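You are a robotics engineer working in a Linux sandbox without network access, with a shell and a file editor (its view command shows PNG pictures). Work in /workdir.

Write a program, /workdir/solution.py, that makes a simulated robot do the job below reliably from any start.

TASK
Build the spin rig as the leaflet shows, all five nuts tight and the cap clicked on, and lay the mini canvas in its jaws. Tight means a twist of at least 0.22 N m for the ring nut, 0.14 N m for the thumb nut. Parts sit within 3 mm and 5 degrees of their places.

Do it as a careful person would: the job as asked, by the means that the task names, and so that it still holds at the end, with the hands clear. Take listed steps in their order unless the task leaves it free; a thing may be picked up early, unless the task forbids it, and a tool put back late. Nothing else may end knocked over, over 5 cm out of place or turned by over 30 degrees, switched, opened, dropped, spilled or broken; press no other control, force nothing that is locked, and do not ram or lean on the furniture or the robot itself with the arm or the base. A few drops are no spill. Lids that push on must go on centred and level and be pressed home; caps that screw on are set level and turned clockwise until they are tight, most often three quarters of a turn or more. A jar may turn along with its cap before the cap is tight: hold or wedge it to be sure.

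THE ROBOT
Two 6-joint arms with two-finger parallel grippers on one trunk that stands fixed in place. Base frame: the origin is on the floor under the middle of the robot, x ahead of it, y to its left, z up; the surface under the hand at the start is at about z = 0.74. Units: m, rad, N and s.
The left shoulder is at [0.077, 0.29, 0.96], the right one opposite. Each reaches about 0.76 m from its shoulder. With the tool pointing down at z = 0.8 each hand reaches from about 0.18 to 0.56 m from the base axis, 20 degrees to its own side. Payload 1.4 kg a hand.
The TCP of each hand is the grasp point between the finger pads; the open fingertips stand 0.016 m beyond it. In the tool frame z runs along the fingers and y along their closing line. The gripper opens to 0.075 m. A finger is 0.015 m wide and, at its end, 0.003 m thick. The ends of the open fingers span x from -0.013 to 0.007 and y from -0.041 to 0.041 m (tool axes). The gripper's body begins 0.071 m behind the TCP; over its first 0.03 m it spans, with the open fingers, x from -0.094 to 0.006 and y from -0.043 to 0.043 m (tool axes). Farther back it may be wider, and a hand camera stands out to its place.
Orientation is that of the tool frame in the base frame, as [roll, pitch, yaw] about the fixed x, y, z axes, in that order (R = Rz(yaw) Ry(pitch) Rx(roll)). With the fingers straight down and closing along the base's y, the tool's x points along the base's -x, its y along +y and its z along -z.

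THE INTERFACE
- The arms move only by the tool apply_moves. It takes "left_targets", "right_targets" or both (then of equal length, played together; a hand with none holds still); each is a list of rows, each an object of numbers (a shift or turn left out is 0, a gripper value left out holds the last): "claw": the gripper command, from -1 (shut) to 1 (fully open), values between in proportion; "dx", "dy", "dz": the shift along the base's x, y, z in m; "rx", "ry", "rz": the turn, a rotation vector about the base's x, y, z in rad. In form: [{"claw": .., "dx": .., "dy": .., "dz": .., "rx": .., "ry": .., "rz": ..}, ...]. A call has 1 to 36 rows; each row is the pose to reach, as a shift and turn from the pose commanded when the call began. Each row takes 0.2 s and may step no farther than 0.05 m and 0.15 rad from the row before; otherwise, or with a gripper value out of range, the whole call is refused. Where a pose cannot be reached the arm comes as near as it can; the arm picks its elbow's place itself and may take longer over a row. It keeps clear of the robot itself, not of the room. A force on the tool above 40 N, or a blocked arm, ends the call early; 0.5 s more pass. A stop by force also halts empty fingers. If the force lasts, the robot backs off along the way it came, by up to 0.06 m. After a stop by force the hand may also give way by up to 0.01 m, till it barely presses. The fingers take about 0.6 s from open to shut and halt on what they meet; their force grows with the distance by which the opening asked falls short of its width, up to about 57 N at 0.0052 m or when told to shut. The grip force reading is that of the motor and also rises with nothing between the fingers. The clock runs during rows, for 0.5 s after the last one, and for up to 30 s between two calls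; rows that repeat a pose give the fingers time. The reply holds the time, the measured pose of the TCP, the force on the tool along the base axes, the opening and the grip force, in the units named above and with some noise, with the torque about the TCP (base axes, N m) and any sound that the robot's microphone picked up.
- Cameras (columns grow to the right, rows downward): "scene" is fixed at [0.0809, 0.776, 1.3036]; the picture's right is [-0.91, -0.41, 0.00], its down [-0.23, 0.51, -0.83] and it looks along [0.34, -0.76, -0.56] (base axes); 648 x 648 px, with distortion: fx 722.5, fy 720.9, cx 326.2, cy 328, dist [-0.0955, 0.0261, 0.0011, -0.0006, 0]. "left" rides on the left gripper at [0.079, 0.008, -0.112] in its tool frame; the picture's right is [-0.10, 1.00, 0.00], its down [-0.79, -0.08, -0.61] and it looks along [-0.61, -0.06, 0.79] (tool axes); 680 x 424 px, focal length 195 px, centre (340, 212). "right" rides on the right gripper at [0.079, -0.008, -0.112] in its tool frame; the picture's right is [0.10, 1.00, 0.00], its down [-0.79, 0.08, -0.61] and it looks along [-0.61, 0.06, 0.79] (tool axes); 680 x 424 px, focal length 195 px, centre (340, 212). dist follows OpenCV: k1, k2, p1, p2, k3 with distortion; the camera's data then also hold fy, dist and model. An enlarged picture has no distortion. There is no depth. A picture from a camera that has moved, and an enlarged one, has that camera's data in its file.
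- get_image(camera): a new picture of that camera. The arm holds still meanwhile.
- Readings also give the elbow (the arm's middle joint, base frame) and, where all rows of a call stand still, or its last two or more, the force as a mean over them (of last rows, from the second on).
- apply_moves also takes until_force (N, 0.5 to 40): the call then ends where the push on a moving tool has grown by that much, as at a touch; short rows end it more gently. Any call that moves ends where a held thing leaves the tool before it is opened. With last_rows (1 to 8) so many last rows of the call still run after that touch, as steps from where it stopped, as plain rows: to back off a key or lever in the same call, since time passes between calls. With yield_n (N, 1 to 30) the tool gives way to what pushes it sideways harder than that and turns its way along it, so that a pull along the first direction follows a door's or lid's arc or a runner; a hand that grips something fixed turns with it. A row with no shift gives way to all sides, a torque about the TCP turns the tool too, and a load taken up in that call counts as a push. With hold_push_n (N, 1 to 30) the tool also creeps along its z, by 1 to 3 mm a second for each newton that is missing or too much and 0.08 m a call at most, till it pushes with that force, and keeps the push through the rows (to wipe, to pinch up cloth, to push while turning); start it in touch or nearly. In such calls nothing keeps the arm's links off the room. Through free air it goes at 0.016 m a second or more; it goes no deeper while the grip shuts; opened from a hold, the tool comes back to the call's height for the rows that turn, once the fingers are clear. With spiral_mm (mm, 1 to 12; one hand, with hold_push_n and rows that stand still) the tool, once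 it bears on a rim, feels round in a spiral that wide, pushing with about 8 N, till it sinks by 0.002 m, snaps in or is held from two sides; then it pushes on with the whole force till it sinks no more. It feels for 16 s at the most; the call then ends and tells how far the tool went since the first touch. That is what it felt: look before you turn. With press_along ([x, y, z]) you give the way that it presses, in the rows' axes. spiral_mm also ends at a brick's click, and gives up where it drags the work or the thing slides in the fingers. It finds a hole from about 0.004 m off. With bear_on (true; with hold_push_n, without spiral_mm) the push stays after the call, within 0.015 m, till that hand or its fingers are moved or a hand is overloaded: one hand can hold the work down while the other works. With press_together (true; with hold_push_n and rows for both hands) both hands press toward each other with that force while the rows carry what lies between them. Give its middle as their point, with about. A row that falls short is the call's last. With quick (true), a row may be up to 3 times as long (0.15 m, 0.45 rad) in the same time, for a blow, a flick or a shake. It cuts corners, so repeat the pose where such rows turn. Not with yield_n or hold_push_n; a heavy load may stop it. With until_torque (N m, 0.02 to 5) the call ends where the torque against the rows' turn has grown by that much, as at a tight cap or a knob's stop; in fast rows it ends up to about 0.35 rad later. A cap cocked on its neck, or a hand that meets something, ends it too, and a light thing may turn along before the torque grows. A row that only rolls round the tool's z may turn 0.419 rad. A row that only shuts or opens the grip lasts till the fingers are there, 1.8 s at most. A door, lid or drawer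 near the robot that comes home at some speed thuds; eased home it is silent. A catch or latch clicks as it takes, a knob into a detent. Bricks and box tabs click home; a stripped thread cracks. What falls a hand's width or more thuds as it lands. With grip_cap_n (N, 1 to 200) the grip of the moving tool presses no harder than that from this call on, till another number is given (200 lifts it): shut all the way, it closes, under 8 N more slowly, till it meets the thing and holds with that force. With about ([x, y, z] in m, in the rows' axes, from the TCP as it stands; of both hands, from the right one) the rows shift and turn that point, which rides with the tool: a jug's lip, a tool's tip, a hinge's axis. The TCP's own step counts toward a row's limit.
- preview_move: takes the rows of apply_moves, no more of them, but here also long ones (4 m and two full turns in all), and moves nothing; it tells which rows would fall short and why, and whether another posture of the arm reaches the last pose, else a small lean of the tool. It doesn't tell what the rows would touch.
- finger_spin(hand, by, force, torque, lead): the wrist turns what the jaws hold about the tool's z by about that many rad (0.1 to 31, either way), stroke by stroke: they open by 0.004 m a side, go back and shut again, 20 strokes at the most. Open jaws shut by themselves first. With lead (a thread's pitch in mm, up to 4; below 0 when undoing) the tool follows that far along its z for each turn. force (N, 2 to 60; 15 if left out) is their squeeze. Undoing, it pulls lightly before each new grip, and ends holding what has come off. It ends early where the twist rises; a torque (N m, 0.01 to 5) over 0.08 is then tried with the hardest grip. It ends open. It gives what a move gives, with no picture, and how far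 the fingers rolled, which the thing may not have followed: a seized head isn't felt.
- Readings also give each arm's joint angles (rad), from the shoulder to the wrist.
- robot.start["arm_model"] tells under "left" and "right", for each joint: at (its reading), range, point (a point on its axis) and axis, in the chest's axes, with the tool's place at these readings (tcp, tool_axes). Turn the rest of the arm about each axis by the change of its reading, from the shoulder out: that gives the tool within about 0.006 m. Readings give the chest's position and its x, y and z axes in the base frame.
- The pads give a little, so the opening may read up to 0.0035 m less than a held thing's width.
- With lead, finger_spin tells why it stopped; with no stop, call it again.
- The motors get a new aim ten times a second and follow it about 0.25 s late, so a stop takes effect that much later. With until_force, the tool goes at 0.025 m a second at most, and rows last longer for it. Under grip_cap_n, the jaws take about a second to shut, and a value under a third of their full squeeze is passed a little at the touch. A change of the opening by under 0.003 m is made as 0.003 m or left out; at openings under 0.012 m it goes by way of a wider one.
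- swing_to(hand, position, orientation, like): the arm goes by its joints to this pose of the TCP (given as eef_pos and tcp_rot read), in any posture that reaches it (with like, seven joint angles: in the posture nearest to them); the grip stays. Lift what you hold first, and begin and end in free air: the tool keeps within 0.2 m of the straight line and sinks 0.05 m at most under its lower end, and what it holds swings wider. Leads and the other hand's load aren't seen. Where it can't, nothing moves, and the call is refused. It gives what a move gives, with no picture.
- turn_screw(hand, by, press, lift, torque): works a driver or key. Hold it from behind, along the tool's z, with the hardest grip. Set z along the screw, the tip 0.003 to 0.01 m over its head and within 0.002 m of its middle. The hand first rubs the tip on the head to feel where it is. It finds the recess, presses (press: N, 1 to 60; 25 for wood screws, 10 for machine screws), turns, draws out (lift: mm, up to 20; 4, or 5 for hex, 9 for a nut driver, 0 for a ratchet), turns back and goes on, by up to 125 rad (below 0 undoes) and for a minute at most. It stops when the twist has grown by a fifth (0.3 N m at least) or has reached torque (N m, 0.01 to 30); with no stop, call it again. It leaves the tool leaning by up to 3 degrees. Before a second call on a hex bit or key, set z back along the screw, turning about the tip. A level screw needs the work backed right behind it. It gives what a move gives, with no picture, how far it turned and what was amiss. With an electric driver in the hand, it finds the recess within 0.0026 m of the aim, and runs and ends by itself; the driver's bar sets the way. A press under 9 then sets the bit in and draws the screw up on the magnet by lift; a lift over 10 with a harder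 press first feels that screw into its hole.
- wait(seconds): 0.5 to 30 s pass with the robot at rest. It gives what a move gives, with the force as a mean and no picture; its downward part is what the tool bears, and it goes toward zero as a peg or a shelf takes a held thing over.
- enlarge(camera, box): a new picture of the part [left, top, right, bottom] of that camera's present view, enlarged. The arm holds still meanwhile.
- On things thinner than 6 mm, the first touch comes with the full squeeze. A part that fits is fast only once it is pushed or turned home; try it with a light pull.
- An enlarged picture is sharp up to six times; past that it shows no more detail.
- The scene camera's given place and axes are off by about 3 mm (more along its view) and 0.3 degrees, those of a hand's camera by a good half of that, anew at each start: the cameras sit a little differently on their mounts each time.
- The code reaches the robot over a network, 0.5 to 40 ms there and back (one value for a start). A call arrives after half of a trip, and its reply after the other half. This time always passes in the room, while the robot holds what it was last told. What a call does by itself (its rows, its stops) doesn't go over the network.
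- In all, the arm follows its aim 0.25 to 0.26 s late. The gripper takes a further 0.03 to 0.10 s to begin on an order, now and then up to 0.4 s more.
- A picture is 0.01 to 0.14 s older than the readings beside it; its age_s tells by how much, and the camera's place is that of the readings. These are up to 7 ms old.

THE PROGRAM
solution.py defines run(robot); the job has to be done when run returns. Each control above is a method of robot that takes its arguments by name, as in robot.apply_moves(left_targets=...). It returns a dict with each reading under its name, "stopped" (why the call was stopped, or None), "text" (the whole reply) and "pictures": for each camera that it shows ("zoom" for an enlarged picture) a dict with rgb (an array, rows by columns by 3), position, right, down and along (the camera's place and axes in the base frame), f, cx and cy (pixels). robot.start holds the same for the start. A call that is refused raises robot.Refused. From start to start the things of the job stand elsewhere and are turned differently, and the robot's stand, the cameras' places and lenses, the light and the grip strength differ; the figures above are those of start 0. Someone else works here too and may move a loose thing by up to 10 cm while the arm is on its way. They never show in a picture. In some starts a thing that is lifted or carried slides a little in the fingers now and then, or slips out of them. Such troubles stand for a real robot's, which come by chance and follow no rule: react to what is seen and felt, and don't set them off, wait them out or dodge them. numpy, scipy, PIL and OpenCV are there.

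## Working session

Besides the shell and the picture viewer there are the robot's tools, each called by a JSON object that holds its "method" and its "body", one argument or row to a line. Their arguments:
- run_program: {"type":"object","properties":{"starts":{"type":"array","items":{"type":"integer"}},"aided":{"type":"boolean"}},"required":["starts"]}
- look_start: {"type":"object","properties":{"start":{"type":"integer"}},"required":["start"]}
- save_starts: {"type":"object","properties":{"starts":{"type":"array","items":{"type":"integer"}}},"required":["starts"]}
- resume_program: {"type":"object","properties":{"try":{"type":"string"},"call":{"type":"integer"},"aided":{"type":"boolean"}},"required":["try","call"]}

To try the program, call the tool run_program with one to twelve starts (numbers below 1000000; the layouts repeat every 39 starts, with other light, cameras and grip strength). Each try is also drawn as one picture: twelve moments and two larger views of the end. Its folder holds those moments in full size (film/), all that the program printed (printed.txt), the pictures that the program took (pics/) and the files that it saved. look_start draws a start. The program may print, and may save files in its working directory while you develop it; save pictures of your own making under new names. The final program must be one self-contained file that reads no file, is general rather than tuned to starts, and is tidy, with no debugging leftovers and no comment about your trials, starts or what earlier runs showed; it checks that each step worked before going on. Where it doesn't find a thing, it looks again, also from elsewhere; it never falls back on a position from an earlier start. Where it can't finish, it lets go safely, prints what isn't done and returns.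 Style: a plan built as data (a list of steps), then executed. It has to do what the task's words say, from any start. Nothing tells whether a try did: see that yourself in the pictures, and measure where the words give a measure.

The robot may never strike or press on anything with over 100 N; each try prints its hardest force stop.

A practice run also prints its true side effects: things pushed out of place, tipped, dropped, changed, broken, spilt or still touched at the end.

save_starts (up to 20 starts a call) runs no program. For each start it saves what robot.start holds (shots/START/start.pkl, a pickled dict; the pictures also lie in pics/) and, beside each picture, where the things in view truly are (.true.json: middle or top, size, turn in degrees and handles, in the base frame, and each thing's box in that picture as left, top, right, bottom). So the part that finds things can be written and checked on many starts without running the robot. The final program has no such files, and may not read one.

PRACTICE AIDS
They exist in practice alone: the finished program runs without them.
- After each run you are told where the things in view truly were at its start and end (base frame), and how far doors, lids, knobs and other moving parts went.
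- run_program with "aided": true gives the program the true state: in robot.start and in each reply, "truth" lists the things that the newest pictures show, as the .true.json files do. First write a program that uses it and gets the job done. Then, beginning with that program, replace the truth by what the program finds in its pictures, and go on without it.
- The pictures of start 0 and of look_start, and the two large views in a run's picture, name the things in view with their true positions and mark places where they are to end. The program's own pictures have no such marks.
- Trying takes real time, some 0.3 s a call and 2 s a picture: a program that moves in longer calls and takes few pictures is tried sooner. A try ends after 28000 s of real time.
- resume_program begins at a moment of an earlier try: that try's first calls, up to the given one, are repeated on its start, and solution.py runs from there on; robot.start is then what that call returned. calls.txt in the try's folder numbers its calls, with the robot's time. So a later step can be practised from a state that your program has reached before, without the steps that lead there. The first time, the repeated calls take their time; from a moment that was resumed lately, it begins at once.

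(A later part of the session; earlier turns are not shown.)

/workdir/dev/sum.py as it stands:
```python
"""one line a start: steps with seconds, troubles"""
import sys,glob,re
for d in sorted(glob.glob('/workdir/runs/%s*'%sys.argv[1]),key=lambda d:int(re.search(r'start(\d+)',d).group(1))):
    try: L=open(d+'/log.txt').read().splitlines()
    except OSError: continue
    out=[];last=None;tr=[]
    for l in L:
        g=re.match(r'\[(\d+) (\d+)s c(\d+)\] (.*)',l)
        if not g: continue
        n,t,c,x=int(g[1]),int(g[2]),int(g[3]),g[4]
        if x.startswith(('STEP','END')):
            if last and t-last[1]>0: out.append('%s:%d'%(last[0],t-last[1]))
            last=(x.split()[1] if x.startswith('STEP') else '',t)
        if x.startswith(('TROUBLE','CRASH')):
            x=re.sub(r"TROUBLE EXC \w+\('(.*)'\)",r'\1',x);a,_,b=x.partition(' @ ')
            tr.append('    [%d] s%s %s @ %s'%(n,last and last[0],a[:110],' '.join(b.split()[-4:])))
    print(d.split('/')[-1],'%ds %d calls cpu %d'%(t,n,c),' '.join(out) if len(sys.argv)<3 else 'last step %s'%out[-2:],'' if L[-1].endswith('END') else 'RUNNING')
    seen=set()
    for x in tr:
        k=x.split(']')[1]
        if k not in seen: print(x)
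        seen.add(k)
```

{"method": "run_program", "body": {
  "starts": [53,72,77,48,52,55,57,69,49,59,65,73],
  "aided": true
}}

```text
start 53: the program ran to its end; ended at 1902 s after 1364 calls; force stops 0; side effects: none; picture: runs/062_start53/film.png
truly, at the start (base frame, m): round rig base middle [0.479, 0.044, 0.786], turned 75.0 degrees; bearing washer middle [0.292, -0.089, 0.754], turned 64.0 degrees; bearing washer middle [0.26, -0.187, 0.754], turned 76.0 degrees; ball cage middle [0.273, -0.139, 0.755], turned 74.0 degrees; splash sleeve middle [0.587, -0.293, 0.757], turned 1.0 degrees; bronze bush middle [0.29, 0.013, 0.759], turned -140.0 degrees; rig hub middle [0.42, -0.233, 0.76], turned -118.0 degrees; lower cross bar middle [0.554, 0.253, 0.753], turned 162.0 degrees; upper cross bar middle [0.485, 0.333, 0.753], turned -14.0 degrees; wide clamp washer middle [0.247, -0.239, 0.754], turned 76.0 degrees; canvas jaw middle [0.46, -0.15, 0.76], turned 49.0 degrees; canvas jaw middle [0.574, -0.047, 0.76], turned 85.0 degrees; canvas jaw middle [0.666, -0.33, 0.76], turned -14.0 degrees; canvas jaw middle [0.439, -0.066, 0.76], turned 166.0 degrees; mini canvas middle [0.747, 0.323, 0.795], turned -104.0 degrees; ring nut middle [0.365, -0.3, 0.746], turned 160.0 degrees
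truly, at the end (base frame, m): round rig base middle [0.479, 0.044, 0.786], turned 75.0 degrees; splash sleeve middle [0.48, 0.044, 0.768], turned 16.0 degrees; rig hub middle [0.48, 0.044, 0.805], turned 132.0 degrees; lower cross bar middle [0.479, 0.045, 0.807], turned 133.0 degrees; upper cross bar middle [0.479, 0.045, 0.807], turned -138.0 degrees; wide clamp washer middle [0.48, 0.045, 0.806], turned -16.0 degrees; canvas jaw middle [0.417, 0.112, 0.824], turned 136.0 degrees; canvas jaw middle [0.411, -0.016, 0.824], turned -137.0 degrees; canvas jaw middle [0.543, -0.022, 0.824], turned -45.0 degrees; canvas jaw middle [0.548, 0.106, 0.824], turned 43.0 degrees; mini canvas middle [0.479, 0.044, 0.841], turned -137.0 degrees; ring nut middle [0.48, 0.044, 0.814], turned 90.0 degrees; spindle cap middle [0.479, 0.044, 0.832], turned 171.0 degrees; thumb nut middle [0.402, 0.127, 0.815], turned -35.0 degrees; thumb nut middle [0.395, -0.03, 0.815], turned 77.0 degrees; thumb nut middle [0.557, -0.038, 0.815], turned 98.0 degrees
slip on (lower bar): the lower bar has turned in the fingers
screw on (thumb nut): the thumb nut has gone down beside its seat
The spin rig is built and the canvas lies in its jaws.

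start 72: the program ran to its end; ended at 1834 s after 1326 calls; force stops 0; side effects: none; picture: runs/062_start72/film.png
truly, at the start (base frame, m): round rig base middle [0.492, 0.047, 0.786], turned 71.0 degrees; bearing washer middle [0.238, -0.132, 0.754], turned 81.0 degrees; bearing washer middle [0.214, -0.233, 0.754], turned 75.0 degrees; ball cage middle [0.208, -0.177, 0.755], turned 74.0 degrees; splash sleeve middle [0.475, -0.105, 0.757], turned 84.0 degrees; bronze bush middle [0.215, 0.047, 0.759], turned -17.0 degrees; rig hub middle [0.381, -0.342, 0.76], turned 155.0 degrees; lower cross bar middle [0.456, 0.191, 0.753], turned -13.0 degrees; upper cross bar middle [0.472, 0.25, 0.753], turned -14.0 degrees; wide clamp washer middle [0.193, -0.284, 0.754], turned 77.0 degrees; canvas jaw middle [0.367, -0.081, 0.76], turned -87.0 degrees; canvas jaw middle [0.29, -0.166, 0.76], turned -128.0 degrees; canvas jaw middle [0.434, -0.203, 0.76], turned -95.0 degrees; canvas jaw middle [0.472, -0.248, 0.76], turned -102.0 degrees; mini canvas middle [0.646, 0.32, 0.795], turned -103.0 degrees; ring nut middle [0.51, -0.181, 0.746], turned 154.0 degrees
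truly, at the end (base frame, m): round rig base middle [0.493, 0.046, 0.786], turned 71.0 degrees; splash sleeve middle [0.494, 0.046, 0.768], turned 83.0 degrees; rig hub middle [0.493, 0.046, 0.805], turned 34.0 degrees; lower cross bar middle [0.493, 0.046, 0.807], turned 35.0 degrees; upper cross bar middle [0.493, 0.046, 0.807], turned 124.0 degrees; wide clamp washer middle [0.493, 0.046, 0.806], turned 167.0 degrees; canvas jaw middle [0.544, -0.031, 0.824], turned -54.0 degrees; canvas jaw middle [0.568, 0.099, 0.824], turned 39.0 degrees; canvas jaw middle [0.418, -0.007, 0.824], turned -141.0 degrees; canvas jaw middle [0.442, 0.122, 0.824], turned 124.0 degrees; mini canvas middle [0.493, 0.045, 0.841], turned -144.0 degrees; ring nut middle [0.493, 0.046, 0.814], turned 18.0 degrees; spindle cap middle [0.493, 0.046, 0.832], turned 147.0 degrees; thumb nut middle [0.556, -0.048, 0.815], turned 98.0 degrees; thumb nut middle [0.43, 0.139, 0.815], turned 55.0 degrees; thumb nut middle [0.585, 0.111, 0.815], turned 6.0 degrees
The spin rig is built and the canvas lies in its jaws.

start 77: the program ran to its end; ended at 2041 s after 1494 calls; force stops 0; side effects: none; picture: runs/062_start77/film.png
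truly, at the start (base frame, m): round rig base middle [0.501, 0.073, 0.786], turned -101.0 degrees; bearing washer middle [0.375, -0.152, 0.753], turned 81.0 degrees; bearing washer middle [0.393, -0.266, 0.754], turned 96.0 degrees; ball cage middle [0.385, -0.207, 0.754], turned 96.0 degrees; splash sleeve middle [0.362, -0.062, 0.757], turned 16.0 degrees; bronze bush middle [0.475, -0.112, 0.759], turned 170.0 degrees; rig hub middle [0.494, -0.303, 0.76], turned 158.0 degrees; lower cross bar middle [0.529, 0.228, 0.753], turned 9.0 degrees; upper cross bar middle [0.437, 0.27, 0.753], turned 6.0 degrees; wide clamp washer middle [0.399, -0.318, 0.754], turned 96.0 degrees; canvas jaw middle [0.539, -0.208, 0.76], turned 62.0 degrees; canvas jaw middle [0.662, -0.091, 0.76], turned 174.0 degrees; canvas jaw middle [0.653, -0.257, 0.76], turned -42.0 degrees; canvas jaw middle [0.654, -0.334, 0.76], turned 37.0 degrees; mini canvas middle [0.682, 0.368, 0.795], turned -84.0 degrees; ring nut middle [0.66, -0.011, 0.746], turned -102.0 degrees
truly, at the end (base frame, m): round rig base middle [0.501, 0.073, 0.786], turned -101.0 degrees; splash sleeve middle [0.501, 0.073, 0.768], turned 45.0 degrees; rig hub middle [0.501, 0.073, 0.806], turned 22.0 degrees; lower cross bar middle [0.501, 0.073, 0.807], turned -156.0 degrees; upper cross bar middle [0.501, 0.073, 0.807], turned -65.0 degrees; wide clamp washer middle [0.501, 0.073, 0.806], turned -51.0 degrees; canvas jaw middle [0.586, 0.11, 0.824], turned 27.0 degrees; canvas jaw middle [0.462, 0.157, 0.824], turned 119.0 degrees; canvas jaw middle [0.417, 0.036, 0.824], turned -153.0 degrees; canvas jaw middle [0.54, -0.011, 0.824], turned -62.0 degrees; mini canvas middle [0.502, 0.074, 0.841], turned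 -153.0 degrees; ring nut middle [0.501, 0.073, 0.814], turned 126.0 degrees; spindle cap middle [0.501, 0.073, 0.832], turned 174.0 degrees; thumb nut middle [0.453, 0.175, 0.815], turned -65.0 degrees; thumb nut middle [0.549, -0.029, 0.815], turned 170.0 degrees; thumb nut middle [0.605, 0.119, 0.815], turned 55.0 degrees
screw on (thumb nut): the fingers did not get round the thumb nut
screw on (thumb nut): the fingers did not get round the thumb nut
screw on (thumb nut): the fingers did not get round the thumb nut
The spin rig is built and the canvas lies in its jaws.

start 48: the program ran to its end; ended at 2147 s after 1465 calls; force stops 0; side effects: none; picture: runs/062_start48/film.png
truly, at the start (base frame, m): round rig base middle [0.392, -0.085, 0.786], turned -15.0 degrees; bearing washer middle [0.249, -0.238, 0.753], turned 82.0 degrees; bearing washer middle [0.226, -0.351, 0.754], turned 77.0 degrees; ball cage middle [0.239, -0.305, 0.754], turned 83.0 degrees; splash sleeve middle [0.422, -0.263, 0.757], turned 92.0 degrees; bronze bush middle [0.299, -0.328, 0.759], turned 144.0 degrees; rig hub middle [0.38, -0.354, 0.76], turned -102.0 degrees; lower cross bar middle [0.409, 0.11, 0.753], turned -17.0 degrees; upper cross bar middle [0.433, 0.195, 0.753], turned -25.0 degrees; wide clamp washer middle [0.213, -0.402, 0.754], turned 77.0 degrees; canvas jaw middle [0.515, -0.314, 0.76], turned 139.0 degrees; canvas jaw middle [0.555, -0.439, 0.76], turned -72.0 degrees; canvas jaw middle [0.538, -0.203, 0.76], turned -61.0 degrees; canvas jaw middle [0.445, -0.455, 0.76], turned 72.0 degrees; mini canvas middle [0.758, 0.14, 0.795], turned -74.0 degrees; ring nut middle [0.347, -0.231, 0.746], turned 124.0 degrees
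truly, at the end (base frame, m): round rig base middle [0.392, -0.085, 0.786], turned -15.0 degrees; splash sleeve middle [0.392, -0.086, 0.768], turned 170.0 degrees; rig hub middle [0.392, -0.085, 0.806], turned 27.0 degrees; lower cross bar middle [0.393, -0.085, 0.807], turned 28.0 degrees; upper cross bar middle [0.393, -0.085, 0.807], turned 117.0 degrees; wide clamp washer middle [0.393, -0.085, 0.806], turned 165.0 degrees; canvas jaw middle [0.474, -0.041, 0.824], turned 31.0 degrees; canvas jaw middle [0.311, -0.128, 0.824], turned -152.0 degrees; canvas jaw middle [0.352, -0.002, 0.824], turned 116.0 degrees; canvas jaw middle [0.434, -0.167, 0.824], turned -63.0 degrees; mini canvas middle [0.758, 0.14, 0.795], turned -74.0 degrees; ring nut middle [0.392, -0.085, 0.814], turned -94.0 degrees; spindle cap middle [0.392, -0.085, 0.832], turned -106.0 degrees; thumb nut middle [0.444, -0.185, 0.821], turned -107.0 degrees; thumb nut middle [0.293, -0.138, 0.815], turned 33.0 degrees; thumb nut middle [0.342, 0.016, 0.815], turned 123.0 degrees
screw on (thumb nut): the thumb nut does not lie on its seat
screw on (thumb nut): the thumb nut was not where it had been
screw on (thumb nut): the thumb nut does not go down onto its seat
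screw on (thumb nut): the thumb nut cannot be brought to its seat
screw on (thumb nut): the thumb nut cannot be brought to its seat
screw on (thumb nut): the thumb nut cannot be brought to its seat
screw on (thumb nut): the thumb nut cannot be brought to its seat
screw on (thumb nut): the thumb nut cannot be brought to its seat
screw on (thumb nut): the thumb nut was not where it had been
screw on (thumb nut): the thumb nut cannot be brought to its seat
screw on (thumb nut): the thumb nut cannot be brought to its seat
Not done: screw on (thumb nut); lay in (canvas)

start 52: the program ran to its end; ended at 1852 s after 1347 calls; force stops 0; side effects: none; picture: runs/062_start52/film.png
truly, at the start (base frame, m): round rig base middle [0.372, 0.085, 0.786], turned -78.0 degrees; bearing washer middle [0.344, -0.186, 0.754], turned 99.0 degrees; bearing washer middle [0.358, -0.294, 0.754], turned 102.0 degrees; ball cage middle [0.344, -0.244, 0.755], turned 102.0 degrees; splash sleeve middle [0.406, -0.126, 0.757], turned 26.0 degrees; bronze bush middle [0.513, -0.024, 0.759], turned 60.0 degrees; rig hub middle [0.586, -0.208, 0.76], turned 72.0 degrees; lower cross bar middle [0.444, 0.225, 0.753], turned 15.0 degrees; upper cross bar middle [0.317, 0.313, 0.753], turned 27.0 degrees; wide clamp washer middle [0.37, -0.346, 0.754], turned 102.0 degrees; canvas jaw middle [0.533, 0.094, 0.76], turned -45.0 degrees; canvas jaw middle [0.571, -0.018, 0.76], turned -45.0 degrees; canvas jaw middle [0.516, -0.342, 0.76], turned 67.0 degrees; canvas jaw middle [0.418, -0.044, 0.76], turned -168.0 degrees; mini canvas middle [0.572, 0.351, 0.795], turned -78.0 degrees; ring nut middle [0.431, -0.242, 0.746], turned -26.0 degrees
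truly, at the end (base frame, m): round rig base middle [0.372, 0.085, 0.786], turned -78.0 degrees; splash sleeve middle [0.373, 0.086, 0.768], turned 56.0 degrees; rig hub middle [0.372, 0.086, 0.806], turned 34.0 degrees; lower cross bar middle [0.372, 0.085, 0.807], turned -144.0 degrees; upper cross bar middle [0.372, 0.085, 0.807], turned -53.0 degrees; wide clamp washer middle [0.372, 0.085, 0.806], turned 97.0 degrees; canvas jaw middle [0.447, 0.139, 0.824], turned 37.0 degrees; canvas jaw middle [0.427, 0.012, 0.824], turned -53.0 degrees; canvas jaw middle [0.297, 0.032, 0.824], turned -144.0 degrees; canvas jaw middle [0.316, 0.159, 0.824], turned 129.0 degrees; mini canvas middle [0.372, 0.085, 0.841], turned -145.0 degrees; ring nut middle [0.372, 0.086, 0.814], turned -106.0 degrees; spindle cap middle [0.372, 0.085, 0.832], turned 138.0 degrees; thumb nut middle [0.28, 0.019, 0.815], turned -145.0 degrees; thumb nut middle [0.303, 0.175, 0.815], turned -103.0 degrees; thumb nut middle [0.44, -0.004, 0.815], turned -101.0 degrees
The spin rig is built and the canvas lies in its jaws.

start 55: the program ran to its end; ended at 723 s after 511 calls; force stops 0; side effects: none; picture: runs/062_start55/film.png
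truly, at the start (base frame, m): round rig base middle [0.492, -0.127, 0.786], turned 164.0 degrees; bearing washer middle [0.257, -0.281, 0.754], turned 82.0 degrees; bearing washer middle [0.234, -0.384, 0.754], turned 81.0 degrees; ball cage middle [0.243, -0.329, 0.755], turned 76.0 degrees; splash sleeve middle [0.351, -0.057, 0.757], turned 111.0 degrees; bronze bush middle [0.441, -0.241, 0.759], turned 70.0 degrees; rig hub middle [0.304, -0.424, 0.76], turned 89.0 degrees; lower cross bar middle [0.397, 0.074, 0.753], turned -9.0 degrees; upper cross bar middle [0.419, 0.142, 0.753], turned -18.0 degrees; wide clamp washer middle [0.226, -0.437, 0.754], turned 81.0 degrees; canvas jaw middle [0.423, -0.286, 0.76], turned -37.0 degrees; canvas jaw middle [0.334, -0.214, 0.76], turned 90.0 degrees; canvas jaw middle [0.514, -0.361, 0.76], turned -169.0 degrees; canvas jaw middle [0.631, -0.474, 0.76], turned 89.0 degrees; mini canvas middle [0.666, 0.198, 0.795], turned -111.0 degrees; ring nut middle [0.395, -0.479, 0.746], turned 124.0 degrees
truly, at the end (base frame, m): round rig base middle [0.492, -0.127, 0.786], turned 164.0 degrees; splash sleeve middle [0.492, -0.126, 0.768], turned -22.0 degrees; bronze bush middle [0.492, -0.126, 0.805], turned 104.0 degrees; rig hub middle [0.492, -0.127, 0.805], turned 41.0 degrees; lower cross bar middle [0.492, -0.126, 0.807], turned 43.0 degrees; upper cross bar middle [0.492, -0.126, 0.807], turned -46.0 degrees; wide clamp washer middle [0.492, -0.126, 0.806], turned 155.0 degrees; canvas jaw middle [0.423, -0.286, 0.76], turned -37.0 degrees; canvas jaw middle [0.334, -0.214, 0.76], turned 90.0 degrees; canvas jaw middle [0.514, -0.361, 0.76], turned -169.0 degrees; canvas jaw middle [0.631, -0.474, 0.76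], turned 89.0 degrees; mini canvas middle [0.666, 0.198, 0.795], turned -111.0 degrees; ring nut middle [0.492, -0.127, 0.814], turned 69.0 degrees; spindle cap middle [0.252, -0.063, 0.745], turned 156.0 degrees; thumb nut middle [0.335, 0.304, 0.745], turned 46.0 degrees; thumb nut middle [0.452, 0.213, 0.745], turned 110.0 degrees
slip on (bearing washer): the bearing washer slipped out of the fingers
screw on (ring nut): the rig was not where it had been
screw on (ring nut): no ring nut was found
screw on (ring nut): no ring nut was found
screw on (ring nut): no ring nut was found
screw on (ring nut): no ring nut was found
screw on (ring nut): no ring nut was found
screw on (ring nut): no ring nut was found
screw on (ring nut): no ring nut was found
Not done: screw on (ring nut); click on (cap); slip on (jaw); slip on (jaw); slip on (jaw); slip on (jaw); screw on (thumb nut); screw on (thumb nut); screw on (thumb nut); screw on (thumb nut); lay in (canvas)

start 57: the program ran to its end; ended at 1490 s after 781 calls; force stops 0; side effects: spin cap on the floor; spin jaw3 on the floor; picture: runs/062_start57/film.png
truly, at the start (base frame, m): round rig base middle [0.421, 0.106, 0.786], turned 98.0 degrees; bearing washer middle [0.325, -0.099, 0.753], turned 96.0 degrees; bearing washer middle [0.342, -0.211, 0.754], turned 98.0 degrees; ball cage middle [0.335, -0.158, 0.755], turned 98.0 degrees; splash sleeve middle [0.575, 0.118, 0.757], turned -86.0 degrees; bronze bush middle [0.423, -0.222, 0.759], turned -143.0 degrees; rig hub middle [0.627, -0.196, 0.76], turned -65.0 degrees; lower cross bar middle [0.364, 0.296, 0.753], turned 7.0 degrees; upper cross bar middle [0.318, 0.415, 0.753], turned -30.0 degrees; wide clamp washer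 middle [0.349, -0.263, 0.754], turned 98.0 degrees; canvas jaw middle [0.577, -0.073, 0.76], turned 177.0 degrees; canvas jaw middle [0.437, -0.039, 0.76], turned -150.0 degrees; canvas jaw middle [0.423, -0.132, 0.76], turned -163.0 degrees; canvas jaw middle [0.567, 0.006, 0.76], turned -64.0 degrees; mini canvas middle [0.586, 0.414, 0.795], turned -84.0 degrees; ring nut middle [0.508, -0.11, 0.746], turned -66.0 degrees
truly, at the end (base frame, m): round rig base middle [0.421, 0.107, 0.786], turned 98.0 degrees; splash sleeve middle [0.421, 0.107, 0.768], turned -84.0 degrees; lower cross bar middle [0.421, 0.107, 0.807], turned -32.0 degrees; upper cross bar middle [0.421, 0.107, 0.807], turned 59.0 degrees; canvas jaw middle [0.577, -0.073, 0.76], turned 177.0 degrees; canvas jaw middle [0.437, -0.039, 0.76], turned -150.0 degrees; canvas jaw middle [0.423, -0.132, 0.76], turned -163.0 degrees; canvas jaw middle [0.248, -0.435, 0.011], turned -130.0 degrees; mini canvas middle [0.586, 0.414, 0.795], turned -84.0 degrees; ring nut middle [0.421, 0.107, 0.814], turned -57.0 degrees; spindle cap middle [0.652, -0.098, 0.005], turned 108.0 degrees; thumb nut middle [0.594, 0.514, 0.745], turned -63.0 degrees; thumb nut middle [0.522, 0.167, 0.745], turned -85.0 degrees; drying block middle [0.586, 0.414, 0.77], turned 93.0 degrees
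make room for rotor: the jaw was not where it had been
click on (cap): the cap has gone down beside its seat
click on (cap): the cap did not click
click on (cap): the cap was not where it had been
click on (cap): the cap was not where it had been
click on (cap): the cap cannot be brought to its seat
click on (cap): the cap cannot be brought to its seat
click on (cap): the cap cannot be brought to its seat
click on (cap): the cap was not where it had been
Not done: click on (cap); slip on (jaw); slip on (jaw); slip on (jaw); slip on (jaw); screw on (thumb nut); screw on (thumb nut); screw on (thumb nut); screw on (thumb nut); lay in (canvas)

start 69: the program ran to its end; ended at 2098 s after 1515 calls; force stops 0; side effects: spin canvas is still touched; picture: runs/062_start69/film.png
truly, at the start (base frame, m): round rig base middle [0.416, -0.08, 0.786], turned -19.0 degrees; bearing washer middle [0.297, -0.293, 0.754], turned 63.0 degrees; bearing washer middle [0.286, -0.402, 0.754], turned 85.0 degrees; ball cage middle [0.286, -0.35, 0.755], turned 86.0 degrees; splash sleeve middle [0.425, -0.242, 0.757], turned 87.0 degrees; bronze bush middle [0.503, -0.415, 0.759], turned -55.0 degrees; rig hub middle [0.407, -0.399, 0.76], turned -6.0 degrees; lower cross bar middle [0.516, 0.076, 0.753], turned -9.0 degrees; upper cross bar middle [0.465, 0.134, 0.753], turned -10.0 degrees; wide clamp washer middle [0.266, -0.452, 0.754], turned 80.0 degrees; canvas jaw middle [0.577, -0.29, 0.76], turned -39.0 degrees; canvas jaw middle [0.556, -0.211, 0.76], turned 33.0 degrees; canvas jaw middle [0.563, -0.412, 0.76], turned -77.0 degrees; canvas jaw middle [0.439, -0.491, 0.76], turned -95.0 degrees; mini canvas middle [0.755, 0.148, 0.795],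 turned -126.0 degrees; ring nut middle [0.559, -0.023, 0.746], turned -122.0 degrees
truly, at the end (base frame, m): round rig base middle [0.416, -0.08, 0.786], turned -19.0 degrees; splash sleeve middle [0.417, -0.08, 0.768], turned 101.0 degrees; bronze bush middle [0.416, -0.08, 0.805], turned -101.0 degrees; rig hub middle [0.417, -0.08, 0.805], turned -11.0 degrees; lower cross bar middle [0.416, -0.08, 0.807], turned 171.0 degrees; upper cross bar middle [0.416, -0.08, 0.807], turned -101.0 degrees; wide clamp washer middle [0.416, -0.08, 0.806], turned 101.0 degrees; canvas jaw middle [0.398, -0.171, 0.824], turned -97.0 degrees; canvas jaw middle [0.507, -0.096, 0.824], turned -9.0 degrees; canvas jaw middle [0.434, 0.011, 0.824], turned 80.0 degrees; canvas jaw middle [0.325, -0.065, 0.823], turned 172.0 degrees; mini canvas middle [0.4, -0.072, 0.85], turned 171.0 degrees; ring nut middle [0.417, -0.08, 0.814], turned 152.0 degrees; spindle cap middle [0.416, -0.08, 0.832], turned -148.0 degrees; thumb nut middle [0.438, 0.031, 0.815], turned -40.0 degrees; thumb nut middle [0.528, -0.099, 0.816], turned 62.0 degrees
screw on (thumb nut): the thumb nut does not lie on its seat
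lay in (canvas): the canvas does not go down onto its seat
lay in (canvas): the canvas does not go down onto its seat

start 49: the program ran to its end; ended at 2796 s after 1811 calls; force stops 0; side effects: none; picture: runs/062_start49/film.png
truly, at the start (base frame, m): round rig base middle [0.327, 0.12, 0.786], turned 12.0 degrees; bearing washer middle [0.216, -0.079, 0.752], turned 92.0 degrees; bearing washer middle [0.24, -0.194, 0.754], turned 94.0 degrees; ball cage middle [0.247, -0.146, 0.754], turned 94.0 degrees; splash sleeve middle [0.411, -0.011, 0.757], turned -13.0 degrees; bronze bush middle [0.398, -0.186, 0.759], turned 132.0 degrees; rig hub middle [0.519, -0.074, 0.76], turned -174.0 degrees; lower cross bar middle [0.369, 0.265, 0.753], turned -171.0 degrees; upper cross bar middle [0.354, 0.416, 0.753], turned 2.0 degrees; wide clamp washer middle [0.244, -0.247, 0.754], turned 94.0 degrees; canvas jaw middle [0.482, 0.159, 0.76], turned -6.0 degrees; canvas jaw middle [0.514, 0.04, 0.76], turned -139.0 degrees; canvas jaw middle [0.586, -0.212, 0.76], turned -6.0 degrees; canvas jaw middle [0.316, -0.04, 0.76], turned 44.0 degrees; mini canvas middle [0.566, 0.441, 0.795], turned -61.0 degrees; ring nut middle [0.49, -0.238, 0.746], turned 148.0 degrees
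truly, at the end (base frame, m): round rig base middle [0.328, 0.12, 0.786], turned 12.0 degrees; splash sleeve middle [0.327, 0.12, 0.768], turned 1.0 degrees; rig hub middle [0.327, 0.12, 0.806], turned -171.0 degrees; lower cross bar middle [0.328, 0.12, 0.807], turned -170.0 degrees; upper cross bar middle [0.328, 0.12, 0.807], turned -78.0 degrees; wide clamp washer middle [0.327, 0.12, 0.806], turned -109.0 degrees; canvas jaw middle [0.309, 0.21, 0.824], turned 105.0 degrees; canvas jaw middle [0.346, 0.03, 0.824], turned -76.0 degrees; canvas jaw middle [0.419, 0.136, 0.824], turned 14.0 degrees; canvas jaw middle [0.236, 0.104, 0.824], turned -170.0 degrees; mini canvas middle [0.568, 0.441, 0.795], turned -61.0 degrees; ring nut middle [0.327, 0.12, 0.814], turned 121.0 degrees; thumb nut middle [0.305, 0.231, 0.815], turned -159.0 degrees; thumb nut middle [0.351, 0.009, 0.815], turned -10.0 degrees; thumb nut middle [0.439, 0.14, 0.815], turned 124.0 degrees; thumb nut middle [0.217, 0.1, 0.821], turned 177.0 degrees
screw on (thumb nut): the thumb nut does not go down onto its seat
screw on (thumb nut): the thumb nut does not go down onto its seat
screw on (thumb nut): the thumb nut does not go down onto its seat
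screw on (thumb nut): the thumb nut does not go down onto its seat
screw on (thumb nut): the thumb nut does not lie on its seat
screw on (thumb nut): the thumb nut was not where it had been
screw on (thumb nut): the thumb nut cannot be brought to its seat
screw on (thumb nut): the thumb nut cannot be brought to its seat
screw on (thumb nut): the thumb nut cannot be brought to its seat

start 59: the program ran to its end; ended at 2187 s after 1639 calls; force stops 0; side effects: spin canvas is still touched; picture: runs/062_start59/film.png
truly, at the start (base frame, m): round rig base middle [0.451, 0.01, 0.786], turned 99.0 degrees; bearing washer middle [0.371, -0.207, 0.754], turned 93.0 degrees; bearing washer middle [0.369, -0.306, 0.754], turned 100.0 degrees; ball cage middle [0.373, -0.257, 0.755], turned 99.0 degrees; splash sleeve middle [0.4, -0.132, 0.757], turned -61.0 degrees; bronze bush middle [0.285, -0.05, 0.759], turned 168.0 degrees; rig hub middle [0.557, -0.342, 0.76], turned -174.0 degrees; lower cross bar middle [0.456, 0.197, 0.753], turned -9.0 degrees; upper cross bar middle [0.378, 0.384, 0.753], turned -2.0 degrees; wide clamp washer middle [0.39, -0.362, 0.754], turned 99.0 degrees; canvas jaw middle [0.553, -0.126, 0.76], turned 14.0 degrees; canvas jaw middle [0.465, -0.288, 0.76], turned 77.0 degrees; canvas jaw middle [0.571, -0.252, 0.76], turned 83.0 degrees; canvas jaw middle [0.71, -0.23, 0.76], turned 58.0 degrees; mini canvas middle [0.639, 0.352, 0.795], turned -75.0 degrees; ring nut middle [0.589, -0.044, 0.746], turned -75.0 degrees
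truly, at the end (base frame, m): round rig base middle [0.451, 0.01, 0.786], turned 99.0 degrees; splash sleeve middle [0.451, 0.01, 0.768], turned -16.0 degrees; rig hub middle [0.451, 0.01, 0.806], turned 155.0 degrees; lower cross bar middle [0.451, 0.01, 0.808], turned 157.0 degrees; upper cross bar middle [0.451, 0.01, 0.808], turned -115.0 degrees; wide clamp washer middle [0.451, 0.01, 0.806], turned 152.0 degrees; canvas jaw middle [0.489, 0.094, 0.824], turned 68.0 degrees; canvas jaw middle [0.366, 0.047, 0.821], turned 160.0 degrees; canvas jaw middle [0.412, -0.073, 0.824], turned -114.0 degrees; canvas jaw middle [0.536, -0.027, 0.828], turned -22.0 degrees; mini canvas middle [0.434, 0.018, 0.85], turned -115.0 degrees; ring nut middle [0.451, 0.01, 0.814], turned -148.0 degrees; spindle cap middle [0.451, 0.01, 0.832], turned -49.0 degrees; thumb nut middle [0.498, 0.113, 0.816], turned -17.0 degrees; thumb nut middle [0.347, 0.054, 0.812], turned 135.0 degrees; thumb nut middle [0.554, -0.034, 0.82], turned -177.0 degrees
screw on (thumb nut): the thumb nut does not lie on its seat
lay in (canvas): the canvas does not lie on its seat
lay in (canvas): the canvas has turned in the fingers

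start 65: the program ran to its end; ended at 1893 s after 1390 calls; force stops 0; side effects: none; picture: runs/062_start65/film.png
truly, at the start (base frame, m): round rig base middle [0.445, 0.059, 0.786], turned 81.0 degrees; bearing washer middle [0.326, -0.119, 0.754], turned 80.0 degrees; bearing washer middle [0.294, -0.221, 0.754], turned 78.0 degrees; ball cage middle [0.33, -0.173, 0.755], turned 77.0 degrees; splash sleeve middle [0.423, -0.216, 0.757], turned 89.0 degrees; bronze bush middle [0.503, -0.279, 0.759], turned 31.0 degrees; rig hub middle [0.413, -0.093, 0.76], turned 85.0 degrees; lower cross bar middle [0.487, 0.246, 0.753], turned -10.0 degrees; upper cross bar middle [0.555, 0.286, 0.753], turned -11.0 degrees; wide clamp washer middle [0.298, -0.276, 0.754], turned 80.0 degrees; canvas jaw middle [0.488, -0.089, 0.76], turned 102.0 degrees; canvas jaw middle [0.592, -0.13, 0.76], turned 77.0 degrees; canvas jaw middle [0.52, -0.357, 0.76], turned 100.0 degrees; canvas jaw middle [0.702, -0.332, 0.76], turned 49.0 degrees; mini canvas middle [0.763, 0.296, 0.795], turned -98.0 degrees; ring nut middle [0.629, 0.034, 0.746], turned 129.0 degrees
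truly, at the end (base frame, m): round rig base middle [0.445, 0.059, 0.786], turned 81.0 degrees; splash sleeve middle [0.446, 0.059, 0.768], turned 120.0 degrees; rig hub middle [0.446, 0.059, 0.805], turned 85.0 degrees; lower cross bar middle [0.446, 0.059, 0.807], turned -94.0 degrees; upper cross bar middle [0.446, 0.059, 0.807], turned -5.0 degrees; wide clamp washer middle [0.445, 0.059, 0.806], turned -122.0 degrees; canvas jaw middle [0.452, 0.151, 0.824], turned 85.0 degrees; canvas jaw middle [0.537, 0.051, 0.824], turned -3.0 degrees; canvas jaw middle [0.354, 0.068, 0.824], turned 175.0 degrees; canvas jaw middle [0.439, -0.033, 0.824], turned -93.0 degrees; mini canvas middle [0.445, 0.06, 0.841], turned 176.0 degrees; ring nut middle [0.446, 0.059, 0.814], turned 117.0 degrees; spindle cap middle [0.445, 0.059, 0.832], turned 50.0 degrees; thumb nut middle [0.453, 0.172, 0.815], turned 135.0 degrees; thumb nut middle [0.438, -0.053, 0.815], turned -29.0 degrees; thumb nut middle [0.558, 0.049, 0.815], turned -141.0 degrees
The spin rig is built and the canvas lies in its jaws.

start 73: the program ran to its end; ended at 2149 s after 1583 calls; force stops 0; side effects: spin canvas is still touched; picture: runs/062_start73/film.png
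truly, at the start (base frame, m): round rig base middle [0.377, 0.023, 0.786], turned 17.0 degrees; bearing washer middle [0.349, -0.141, 0.754], turned 96.0 degrees; bearing washer middle [0.359, -0.247, 0.754], turned 96.0 degrees; ball cage middle [0.354, -0.194, 0.755], turned 96.0 degrees; splash sleeve middle [0.432, -0.154, 0.757], turned -16.0 degrees; bronze bush middle [0.579, -0.227, 0.759], turned -13.0 degrees; rig hub middle [0.576, 0.055, 0.76], turned 80.0 degrees; lower cross bar middle [0.453, 0.271, 0.753], turned 9.0 degrees; upper cross bar middle [0.594, 0.473, 0.753], turned -170.0 degrees; wide clamp washer middle [0.365, -0.3, 0.754], turned 96.0 degrees; canvas jaw middle [0.577, -0.015, 0.76], turned -167.0 degrees; canvas jaw middle [0.518, -0.165, 0.76], turned 131.0 degrees; canvas jaw middle [0.712, -0.209, 0.76], turned -148.0 degrees; canvas jaw middle [0.542, -0.3, 0.76], turned 66.0 degrees; mini canvas middle [0.646, 0.379, 0.795], turned -75.0 degrees; ring nut middle [0.466, -0.33, 0.746], turned 47.0 degrees
truly, at the end (base frame, m): round rig base middle [0.377, 0.023, 0.786], turned 17.0 degrees; splash sleeve middle [0.378, 0.023, 0.768], turned 14.0 degrees; rig hub middle [0.377, 0.024, 0.806], turned 141.0 degrees; lower cross bar middle [0.377, 0.024, 0.807], turned -37.0 degrees; upper cross bar middle [0.377, 0.024, 0.807], turned -129.0 degrees; wide clamp washer middle [0.377, 0.024, 0.806], turned -163.0 degrees; canvas jaw middle [0.435, 0.096, 0.824], turned 52.0 degrees; canvas jaw middle [0.451, -0.032, 0.823], turned -38.0 degrees; canvas jaw middle [0.304, 0.081, 0.824], turned 146.0 degrees; canvas jaw middle [0.319, -0.047, 0.824], turned -125.0 degrees; mini canvas middle [0.38, -0.027, 0.869], turned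 -66.0 degrees; ring nut middle [0.377, 0.024, 0.814], turned 138.0 degrees; spindle cap middle [0.377, 0.023, 0.832], turned -83.0 degrees; thumb nut middle [0.448, 0.113, 0.815], turned 92.0 degrees; thumb nut middle [0.306, -0.064, 0.816], turned 173.0 degrees; thumb nut middle [0.467, -0.044, 0.815], turned 52.0 degrees
lay in (canvas): the canvas cannot be laid as it is held
lay in (canvas): the canvas cannot be laid as it is held
lay in (canvas): the canvas cannot be laid as it is held
lay in (canvas): the canvas cannot be laid as it is held
lay in (canvas): the canvas cannot be laid as it is held
lay in (canvas): the canvas cannot be laid as it is held
lay in (canvas): the canvas cannot be laid as it is held
lay in (canvas): the canvas has turned in the fingers
stand back: there is no place to set the canvas down
stand back: there is no place to set the canvas down
stand back: there is no place to set the canvas down
stand back: there is no place to set the canvas down
stand back: there is no place to set the canvas down
stand back: there is no place to set the canvas down
stand back: there is no place to set the canvas down
stand back: there is no place to set the canvas down
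Not done: lay in (canvas)
```

```bash
cd /workdir; tail -4 /tmp/guard.txt; awk 'NR%30==0' /tmp/guard.txt; cp -r src src_062; cat dev/l.py; python dev/sum.py 062 short | cut -c1-260
```

```text
181 48:22E 49:21 52:23E 53:23E 55:13E 57:14E 59:22 65:23E 69:22 72:23E 73:23E 77:23E 1150
181 48:22E 49:21 52:23E 53:23E 55:13E 57:14E 59:22 65:23E 69:22 72:23E 73:23E 77:23E 1156
182 48:22E 49:21E 52:23E 53:23E 55:13E 57:14E 59:22 65:23E 69:22E 72:23E 73:23E 77:23E 618
182 48:22E 49:21E 52:23E 53:23E 55:13E 57:14E 59:22E 65:23E 69:22E 72:23E 73:23E 77:23E 460
16 48:6 49:3 52:7 53:7 55:7 57:6 59:6 65:7 69:6 72:6 73:6 77:7 2575
31 48:11 49:11 52:12 53:11 55:12 57:8 59:12 65:11 69:12 72:12 73:12 77:11 2862
46 48:12 49:12 52:12 53:12 55:12 57:12 59:12 65:12 69:12 72:12 73:12 77:12 2805
61 48:18 49:14 52:18 53:14 55:13E 57:13 59:17 65:15 69:18 72:17 73:18 77:14 2653
76 48:19 49:18 52:19 53:18 55:13E 57:14E 59:18 65:18 69:18 72:18 73:19 77:18 2357
91 48:20 49:19 52:19 53:19 55:13E 57:14E 59:19 65:19 69:19 72:19 73:19 77:19 2361
106 48:20 49:20 52:20 53:20 55:13E 57:14E 59:19 65:20 69:20 72:20 73:20 77:20 2637
121 48:20 49:20 52:21 53:20 55:13E 57:14E 59:20 65:20 69:21 72:20 73:21 77:20 2634
136 48:22E 49:20 52:23E 53:21 55:13E 57:14E 59:20 65:21 69:21 72:21 73:23E 77:21 1850
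151 48:22E 49:21 52:23E 53:23E 55:13E 57:14E 59:21 65:21 69:22 72:23E 73:23E 77:23E 1303
166 48:22E 49:21 52:23E 53:23E 55:13E 57:14E 59:22 65:23E 69:22 72:23E 73:23E 77:23E 1122
181 48:22E 49:21 52:23E 53:23E 55:13E 57:14E 59:22 65:23E 69:22 72:23E 73:23E 77:23E 1150
"""l.py RUN from to [seecount]: compact log"""
import sys,glob,re
d=glob.glob('/workdir/runs/%s'%sys.argv[1])[0];a,b=int(sys.argv[2]),int(sys.argv[3]);k=int(sys.argv[4]) if len(sys.argv)>4 else 1;last=None;o=''
for l in open(d+'/log.txt'):
    g=re.match(r'\[(\d+) (\d+)s c(\d+)\] +(.*)',l)
    if not g or not a<=int(g[1])<=b: continue
    x=g[4]
    if x.startswith('see'): x=' '.join(x.split()[2:2+k])
    if x.startswith('bias'): x='b'+re.sub(r' gauge.*','',x[x.index('['):]).replace(' tilt ','t')
    if x.startswith('servo') and 'miss' in o[-90:] and last==g[1]: continue
    if x.startswith('REFIT'): x=re.sub(r'REFIT [a-z ]*','RF',x).replace('0.','.').replace(', ',',')
    x=re.sub(r'(\d\.\d\d)\d+',r'\1',x);x=re.sub(r' +',' ',x).replace('[ ','[').replace(' ]',']');x=re.sub(r'-?0\.(?=[ \]])','0',x)[:230]
    if g[1]==last and x in o[-600:]: continue
    o+=('\n%s '%g[1] if g[1]!=last else ' ')+x;last=g[1]
print(o)
062_start48 2147s 1465 calls cpu 319 last step ['21:65', '22:6'] 
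    [991] s20 the thumb nut does not lie on its seat @ screw_on:25 slip_on:18 leave:167 check_seat:26
    [1147] s20 the thumb nut was not where it had been @ close_in:143 servo:68 <lambda>:143 inspect:98
    [1257] s20 the thumb nut does not go down onto its seat @ screw_on:25 slip_on:17 sink:133 pass_below:125
    [1433] s21 the thumb nut cannot be brought to its seat @ screw_on:25 slip_on:14 fetch:184
    [1460] s21 the thumb nut was not where it had been @ carry_out:127 pick:184 approach:130 inspect:98
062_start49 2796s 1811 calls cpu 419 last step ['20:448', '21:783'] 
    [1117] s20 the thumb nut does not go down onto its seat @ screw_on:25 slip_on:17 sink:133 pass_below:125
    [1564] s21 the thumb nut does not go down onto its seat @ screw_on:25 slip_on:17 sink:133 pass_below:125
    [1683] s21 the thumb nut does not lie on its seat @ screw_on:25 slip_on:18 leave:167 check_seat:26
    [1796] s21 the thumb nut was not where it had been @ carry_out:127 pick:184 approach:130 inspect:98
    [1796] s21 the thumb nut cannot be brought to its seat @ screw_on:25 slip_on:14 fetch:184
    [1811] s21 CRASH EXC TimeUp() @ search_near:183 search_round:174 picture:223 g:20
062_start52 1852s 1347 calls cpu 237 last step ['22:57', '23:5'] 
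062_start53 1902s 1364 calls cpu 221 last step ['22:49', '23:8'] 
    [288] s9 the lower bar has turned in the fingers @ sink:133 pass_below:117 obs2:67 observe:66
    [1065] s20 the thumb nut has gone down beside its seat @ sink:133 pass_below:117 obs2:67 observe:68
062_start55 723s 511 calls cpu 120 last step ['12:176', '13:14'] 
    [116] s4 the bearing washer slipped out of the fingers @ carry_out:127 pick:193 draw_away:167 checked:116
    [509] s12 the rig was not where it had been @ screw_on:27 tighten:141 inspect:83 watch_rig:62
    [509] s12 no ring nut was found @ slip_on:14 fetch:172 best_errand:147 loose_things:136
062_start57 1490s 781 calls cpu 463 last step ['13:321', '14:5'] 
    [381] s8 the jaw was not where it had been @ make_room_for_rotor:69 move_aside:21 set_down:123 inspect:98
    [626] s13 the cap has gone down beside its seat @ sink:133 pass_below:117 obs2:67 observe:68
    [652] s13 the cap did not click @ click_on:37
    [674] s13 the cap was not where it had been @ free_hands:112 set_down:123 inspect:98
    [685] s13 the cap was not where it had been @ carry_out:127 pick:184 approach:130 inspect:98
    [685] s13 the cap cannot be brought to its seat @ click_on:31 fetch:184
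062_start59 2187s 1639 calls cpu 285 last step ['21:265', '22:195'] 
    [1146] s20 the thumb nut does not lie on its seat @ screw_on:25 slip_on:18 leave:167 check_seat:26
    [1552] s22 the canvas does not lie on its seat @ lay_in:50 leave:167 check_seat:26
    [1581] s22 the canvas has turned in the fingers @ sink:134 pass_below:117 obs2:67 observe:66
    [1639] s22 CRASH EXC TimeUp() @ follow:191 send:163 call:142 g:20
062_start65 1893s 1390 calls cpu 223 last step ['22:41', '23:7'] 
062_start69 2098s 1515 calls cpu 249 last step ['21:242', '22:287'] 
    [859] s19 the thumb nut does not lie on its seat @ screw_on:25 slip_on:18 leave:167 check_seat:26
    [1413] s22 the canvas does not go down onto its seat @ lay_in:45 sink:134 pass_below:125
    [1515] s22 CRASH EXC TimeUp() @ watch_rig:46 close_up:27 picture:223 g:20
062_start72 1834s 1326 calls cpu 214 last step ['22:67', '23:6'] 
062_start73 2149s 1583 calls cpu 272 last step ['21:242', '22:53'] 
    [1561] s22 the canvas cannot be laid as it is held @ lay_in:43 best_laying:208
    [1583] s22 the canvas has turned in the fingers @ sink:133 pass_below:117 obs2:67 observe:66
    [1583] s23 there is no place to set the canvas down @ stand_back:54 free_hands:112 set_down:110 best_landing:103
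    [1583] s23 there is no place to set the canvas down @ free_hands:112 set_down:110 best_landing:103
062_start77 2041s 1494 calls cpu 241 last step ['22:45', '23:5'] 
    [970] s19 the fingers did not get round the thumb nut @ screw_on:27 tighten:136 roll_back:117 close_in:144
    [1135] s20 the fingers did not get round the thumb nut @ screw_on:27 tighten:136 roll_back:117 close_in:144
    [1425] s21 the fingers did not get round the thumb nut @ screw_on:27 tighten:136 roll_back:117 close_in:144
```

```bash
cd /workdir && for s in 52 53 65 72 77 59 69 73; do echo "== $s"; grep -A400 "STEP 22" runs/062_start$s/log.txt | grep -E "approach|in hand|lay cost|shut|direct|turn rotor" | cut -c1-110 | head -8; done; python dev/l.py 062_start59 1465 1560 1 | cut -c1-200
```

```text
== 52
[1313 1790s c230] direct 3.0505644627022788 0.0
[1313 1790s c230] approach canvas left cost 3.05 46
[1324 1816s c233]   shut 16.5 of 16.0
[1326 1819s c233]   in hand [ 1.8 12.2 -1.2 -8.3  1.5 -0. ]
[1326 1819s c233] lay cost 1.0051385514564057 8.0
== 53
[1322 1845s c216] direct 1.993959025203159 0.0
[1322 1845s c216] approach canvas left cost 1.99 30
[1340 1868s c217]   shut 15.8 of 16.0
[1342 1872s c217]   in hand [ 1.1  5.2 -0.5 -3.8 -0.4 -0.3]
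[1342 1872s c217] lay cost 0.5501707798864957 4.0
== 65
[1358 1845s c218] direct 1.751351369287275 0.0
[1358 1845s c218] approach canvas left cost 1.75 34
[1370 1861s c218]   shut 15.7 of 16.0
[1372 1864s c218]   in hand [-0.2  3.2 -2.7 -4.5  0.8 -0.1]
[1372 1864s c218] lay cost 0.4677227032191604 0.0
== 72
[1277 1761s c207] direct 2.3600204923560097 -45.0
[1277 1761s c207] turn rotor -45 left 0.588745263375026
[1288 1776s c208]   shut 29.6 of 30.0
[1292 1781s c209] direct 1.832166580755145 0.0
[1292 1781s c209] approach canvas left cost 1.83 30
[1303 1800s c210]   shut 15.8 of 16.0
[1305 1803s c210]   in hand [ 1.   5.4 -0.1 -3.8  0.3  0.3]
[1305 1803s c210] lay cost 0.43532404202065167 2.0
== 77
[1460 1991s c236] direct 2.4625581310460167 0.0
[1460 1991s c236] approach canvas left cost 2.46 48
[1472 2009s c236]   shut 16.2 of 16.0
[1474 2012s c237]   in hand [-0.1 10.5  0.9 -8.   1.3  0.4]
[1474 2012s c237] lay cost 0.7148624446126957 4.0
== 59
[1494 1992s c259] direct 3.029212714133861 -29.999999999999996
[1494 1992s c260] turn rotor -30 left 0.3905075326072296
[1507 2017s c261]   shut 29.7 of 30.0
[1511 2022s c262] direct 2.2518045908547437 0.0
[1511 2022s c262] approach canvas left cost 2.25 24
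[1531 2045s c263]   shut 16.4 of 16.0
[1533 2048s c263]   in hand [-0.2  5.5  0.5 -4.1  1.6  0.1]
[1533 2048s c263] lay cost 0.7877180832705394 6.0
== 69
[1307 1811s c212] direct 2.355854859484374 29.999999999999996
[1307 1811s c213] turn rotor 30 right 0.3872034408250128
[1318 1829s c214]   shut 29.5 of 30.0
[1322 1834s c214] direct 1.606564110696444 0.0
[1322 1834s c214] approach canvas left cost 1.61 34
[1335 1857s c215]   shut 15.8 of 16.0
[1337 1860s c215]   in hand [ 0.7  3.6 -1.7 -4.3  0.7  0.1]
[1337 1860s c215] lay cost 0.3843707542361407 0.0
== 73
[1544 2096s c267] direct 2.226334979093755 0.0
[1544 2096s c267] approach canvas left cost 2.23 26
[1559 2120s c268]   shut 16.1 of 16.0
[1561 2123s c268]   in hand [-49.1   5.9 -18.8  -3.4 -27.8  -1.7]
[1561 2123s c268] lay cost inf 0.0
[1562 2123s c268] lay cost inf 0.0
[1563 2123s c268] lay cost inf 0.0
[1564 2123s c268] lay cost inf 0.0

1466 bar:0.99/131:0.4 servo [0.2 0.3 1.] tilt 0.3
1467 shut 18.2 of 19.6
1468 stroke 195 of 195 Tz 0.07 0.11 h 1.2 total 2145
1471 bar:1.00/122:0.9 servo [-1.2 0.2 -0.5] tilt 0.1
1472 shut 18.5 of 19.6
1473 ! apply_moves {'until_torque': 0.1} stopped in row 9 (right hand): the torque grew by the amount asked; the commanded pose is now the measured one stroke 33 of 195 Tz -0.15 0.12 h 0.6 total 2178
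1491 twist [0.0, 0.0, 0.15, 0.17, 0.2, 0.19, 0.23, 0.27, 0.19, 0.14, 0.11, 0.06, 0.1, 0.14, 0.21, 0.28, 0.24, 0.29, 0.34]
1494 bar:0.92/204:0.9 TIGHT 6.49 0.13 STEP 22 lay in (canvas) direct 3.02 -29.99 turn rotor -30 left 0.39
1499 bar:0.86/115:4.9
1502 bar:0.92/213:1.7 servo [2.3 0 -0.3] tilt 0.3
1504 bar:0.94/192:0.8 servo [2.8 -2. 1.8] tilt 0.9
1506 bar:0.95/187:0.3 servo [0.2 -0.1 0.8] tilt 0.1
1507 shut 29.7 of 30.0
1511 bar:0.99/248:2.4 direct 2.25 0.0 approach canvas left cost 2.25 24
1516 canvas:0.80/123:1.2
1517 canvas:0.60/212:1.2 RF[.6,.89] [1.3 -3.2 -. . . -.6]
1520 canvas:0.89/196:3.0 servo [-2.7 0 -3.2] tilt 1.5
1522 canvas:0.87/198:0.7 servo [-3. -1. -1.8] tilt 1.1
1524 canvas:0.91/194:0.5 servo [-0.3 0.4 -0.4] tilt 0.2
1526 canvas:0.79/154:1.0 servo [1.1 -1.2 0.2] tilt 0.4
1528 canvas:0.78/157:1.5 servo [-0.7 -1.6 -2.4] tilt 0.5
1530 canvas:0.78/152:0.5 servo [0.7 -0.2 -0.3] tilt 0.2
1531 shut 16.4 of 16.0
1533 canvas:0.92/159:0.7 in hand [-0.2 5.5 0.5 -4.1 1.6 0.1] lay cost 0.78 6.0
1535 bar:0.84/136:3.2
1536 canvas:0.97/117:0.5 miss [1.5 2.7 26.3 0.6 -1.3 0.5] b[7.5 -7. 0.5]t7
1538 canvas:0.98/114:0.2 miss [-2.4 1.1 8.5 0.4 1.2 0.8] b[7. -7.6 0.2]t7
1540 canvas:0.98/116:0.3 miss [-0.1 1.2 12. 0.2 0.4 0.7] b[6.4 -6.7 -0.3]t7
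1542 canvas:0.97/116:0.3 miss [-0.2 0.3 12.4 0.3 0.4 0.4] b[6.2 -6.5 0.1]t7
1544 canvas:0.96/115:0.1 miss [-1. -0.1 14. 0.1 0.3 0] b[6.3 -6.8 -0.2]t6
1545 sank 7.4 [-2.2 -0.1 5.4 0.2 0.9 -0.1]
1546 canvas:0.95/115:0.0 miss [-1.6 -0.5 6.9 0.3 1.1 -0.2] b[6.3 -7.1 -0.5]t7
1547 sank -2.0 [-1.8 0.2 0.6 -0.3 0.3 -0.3]
1548 canvas:0.95/95:0.1 miss [-2. -0.4 1.3 -0.4 0.9 -0.3] b[6.3 -6. 0.1]t6
1552 canvas:0.26/120:3.0 RF[.17,.81,.98] [.2 -1.2 7.4 -2.1 4.1 -.9] TROUBLE EXC Trouble('the canvas does not lie on its seat') @ lay_in:50 leave:167 check_seat:26 direct 1.44 0.0 approach canvas right
1556 base:0.88/116:1.0
1557 canvas:0.88/85:0.4
1560 canvas:0.85/164:1.4 servo [0.4 -1. 1.7] tilt 0.6
```

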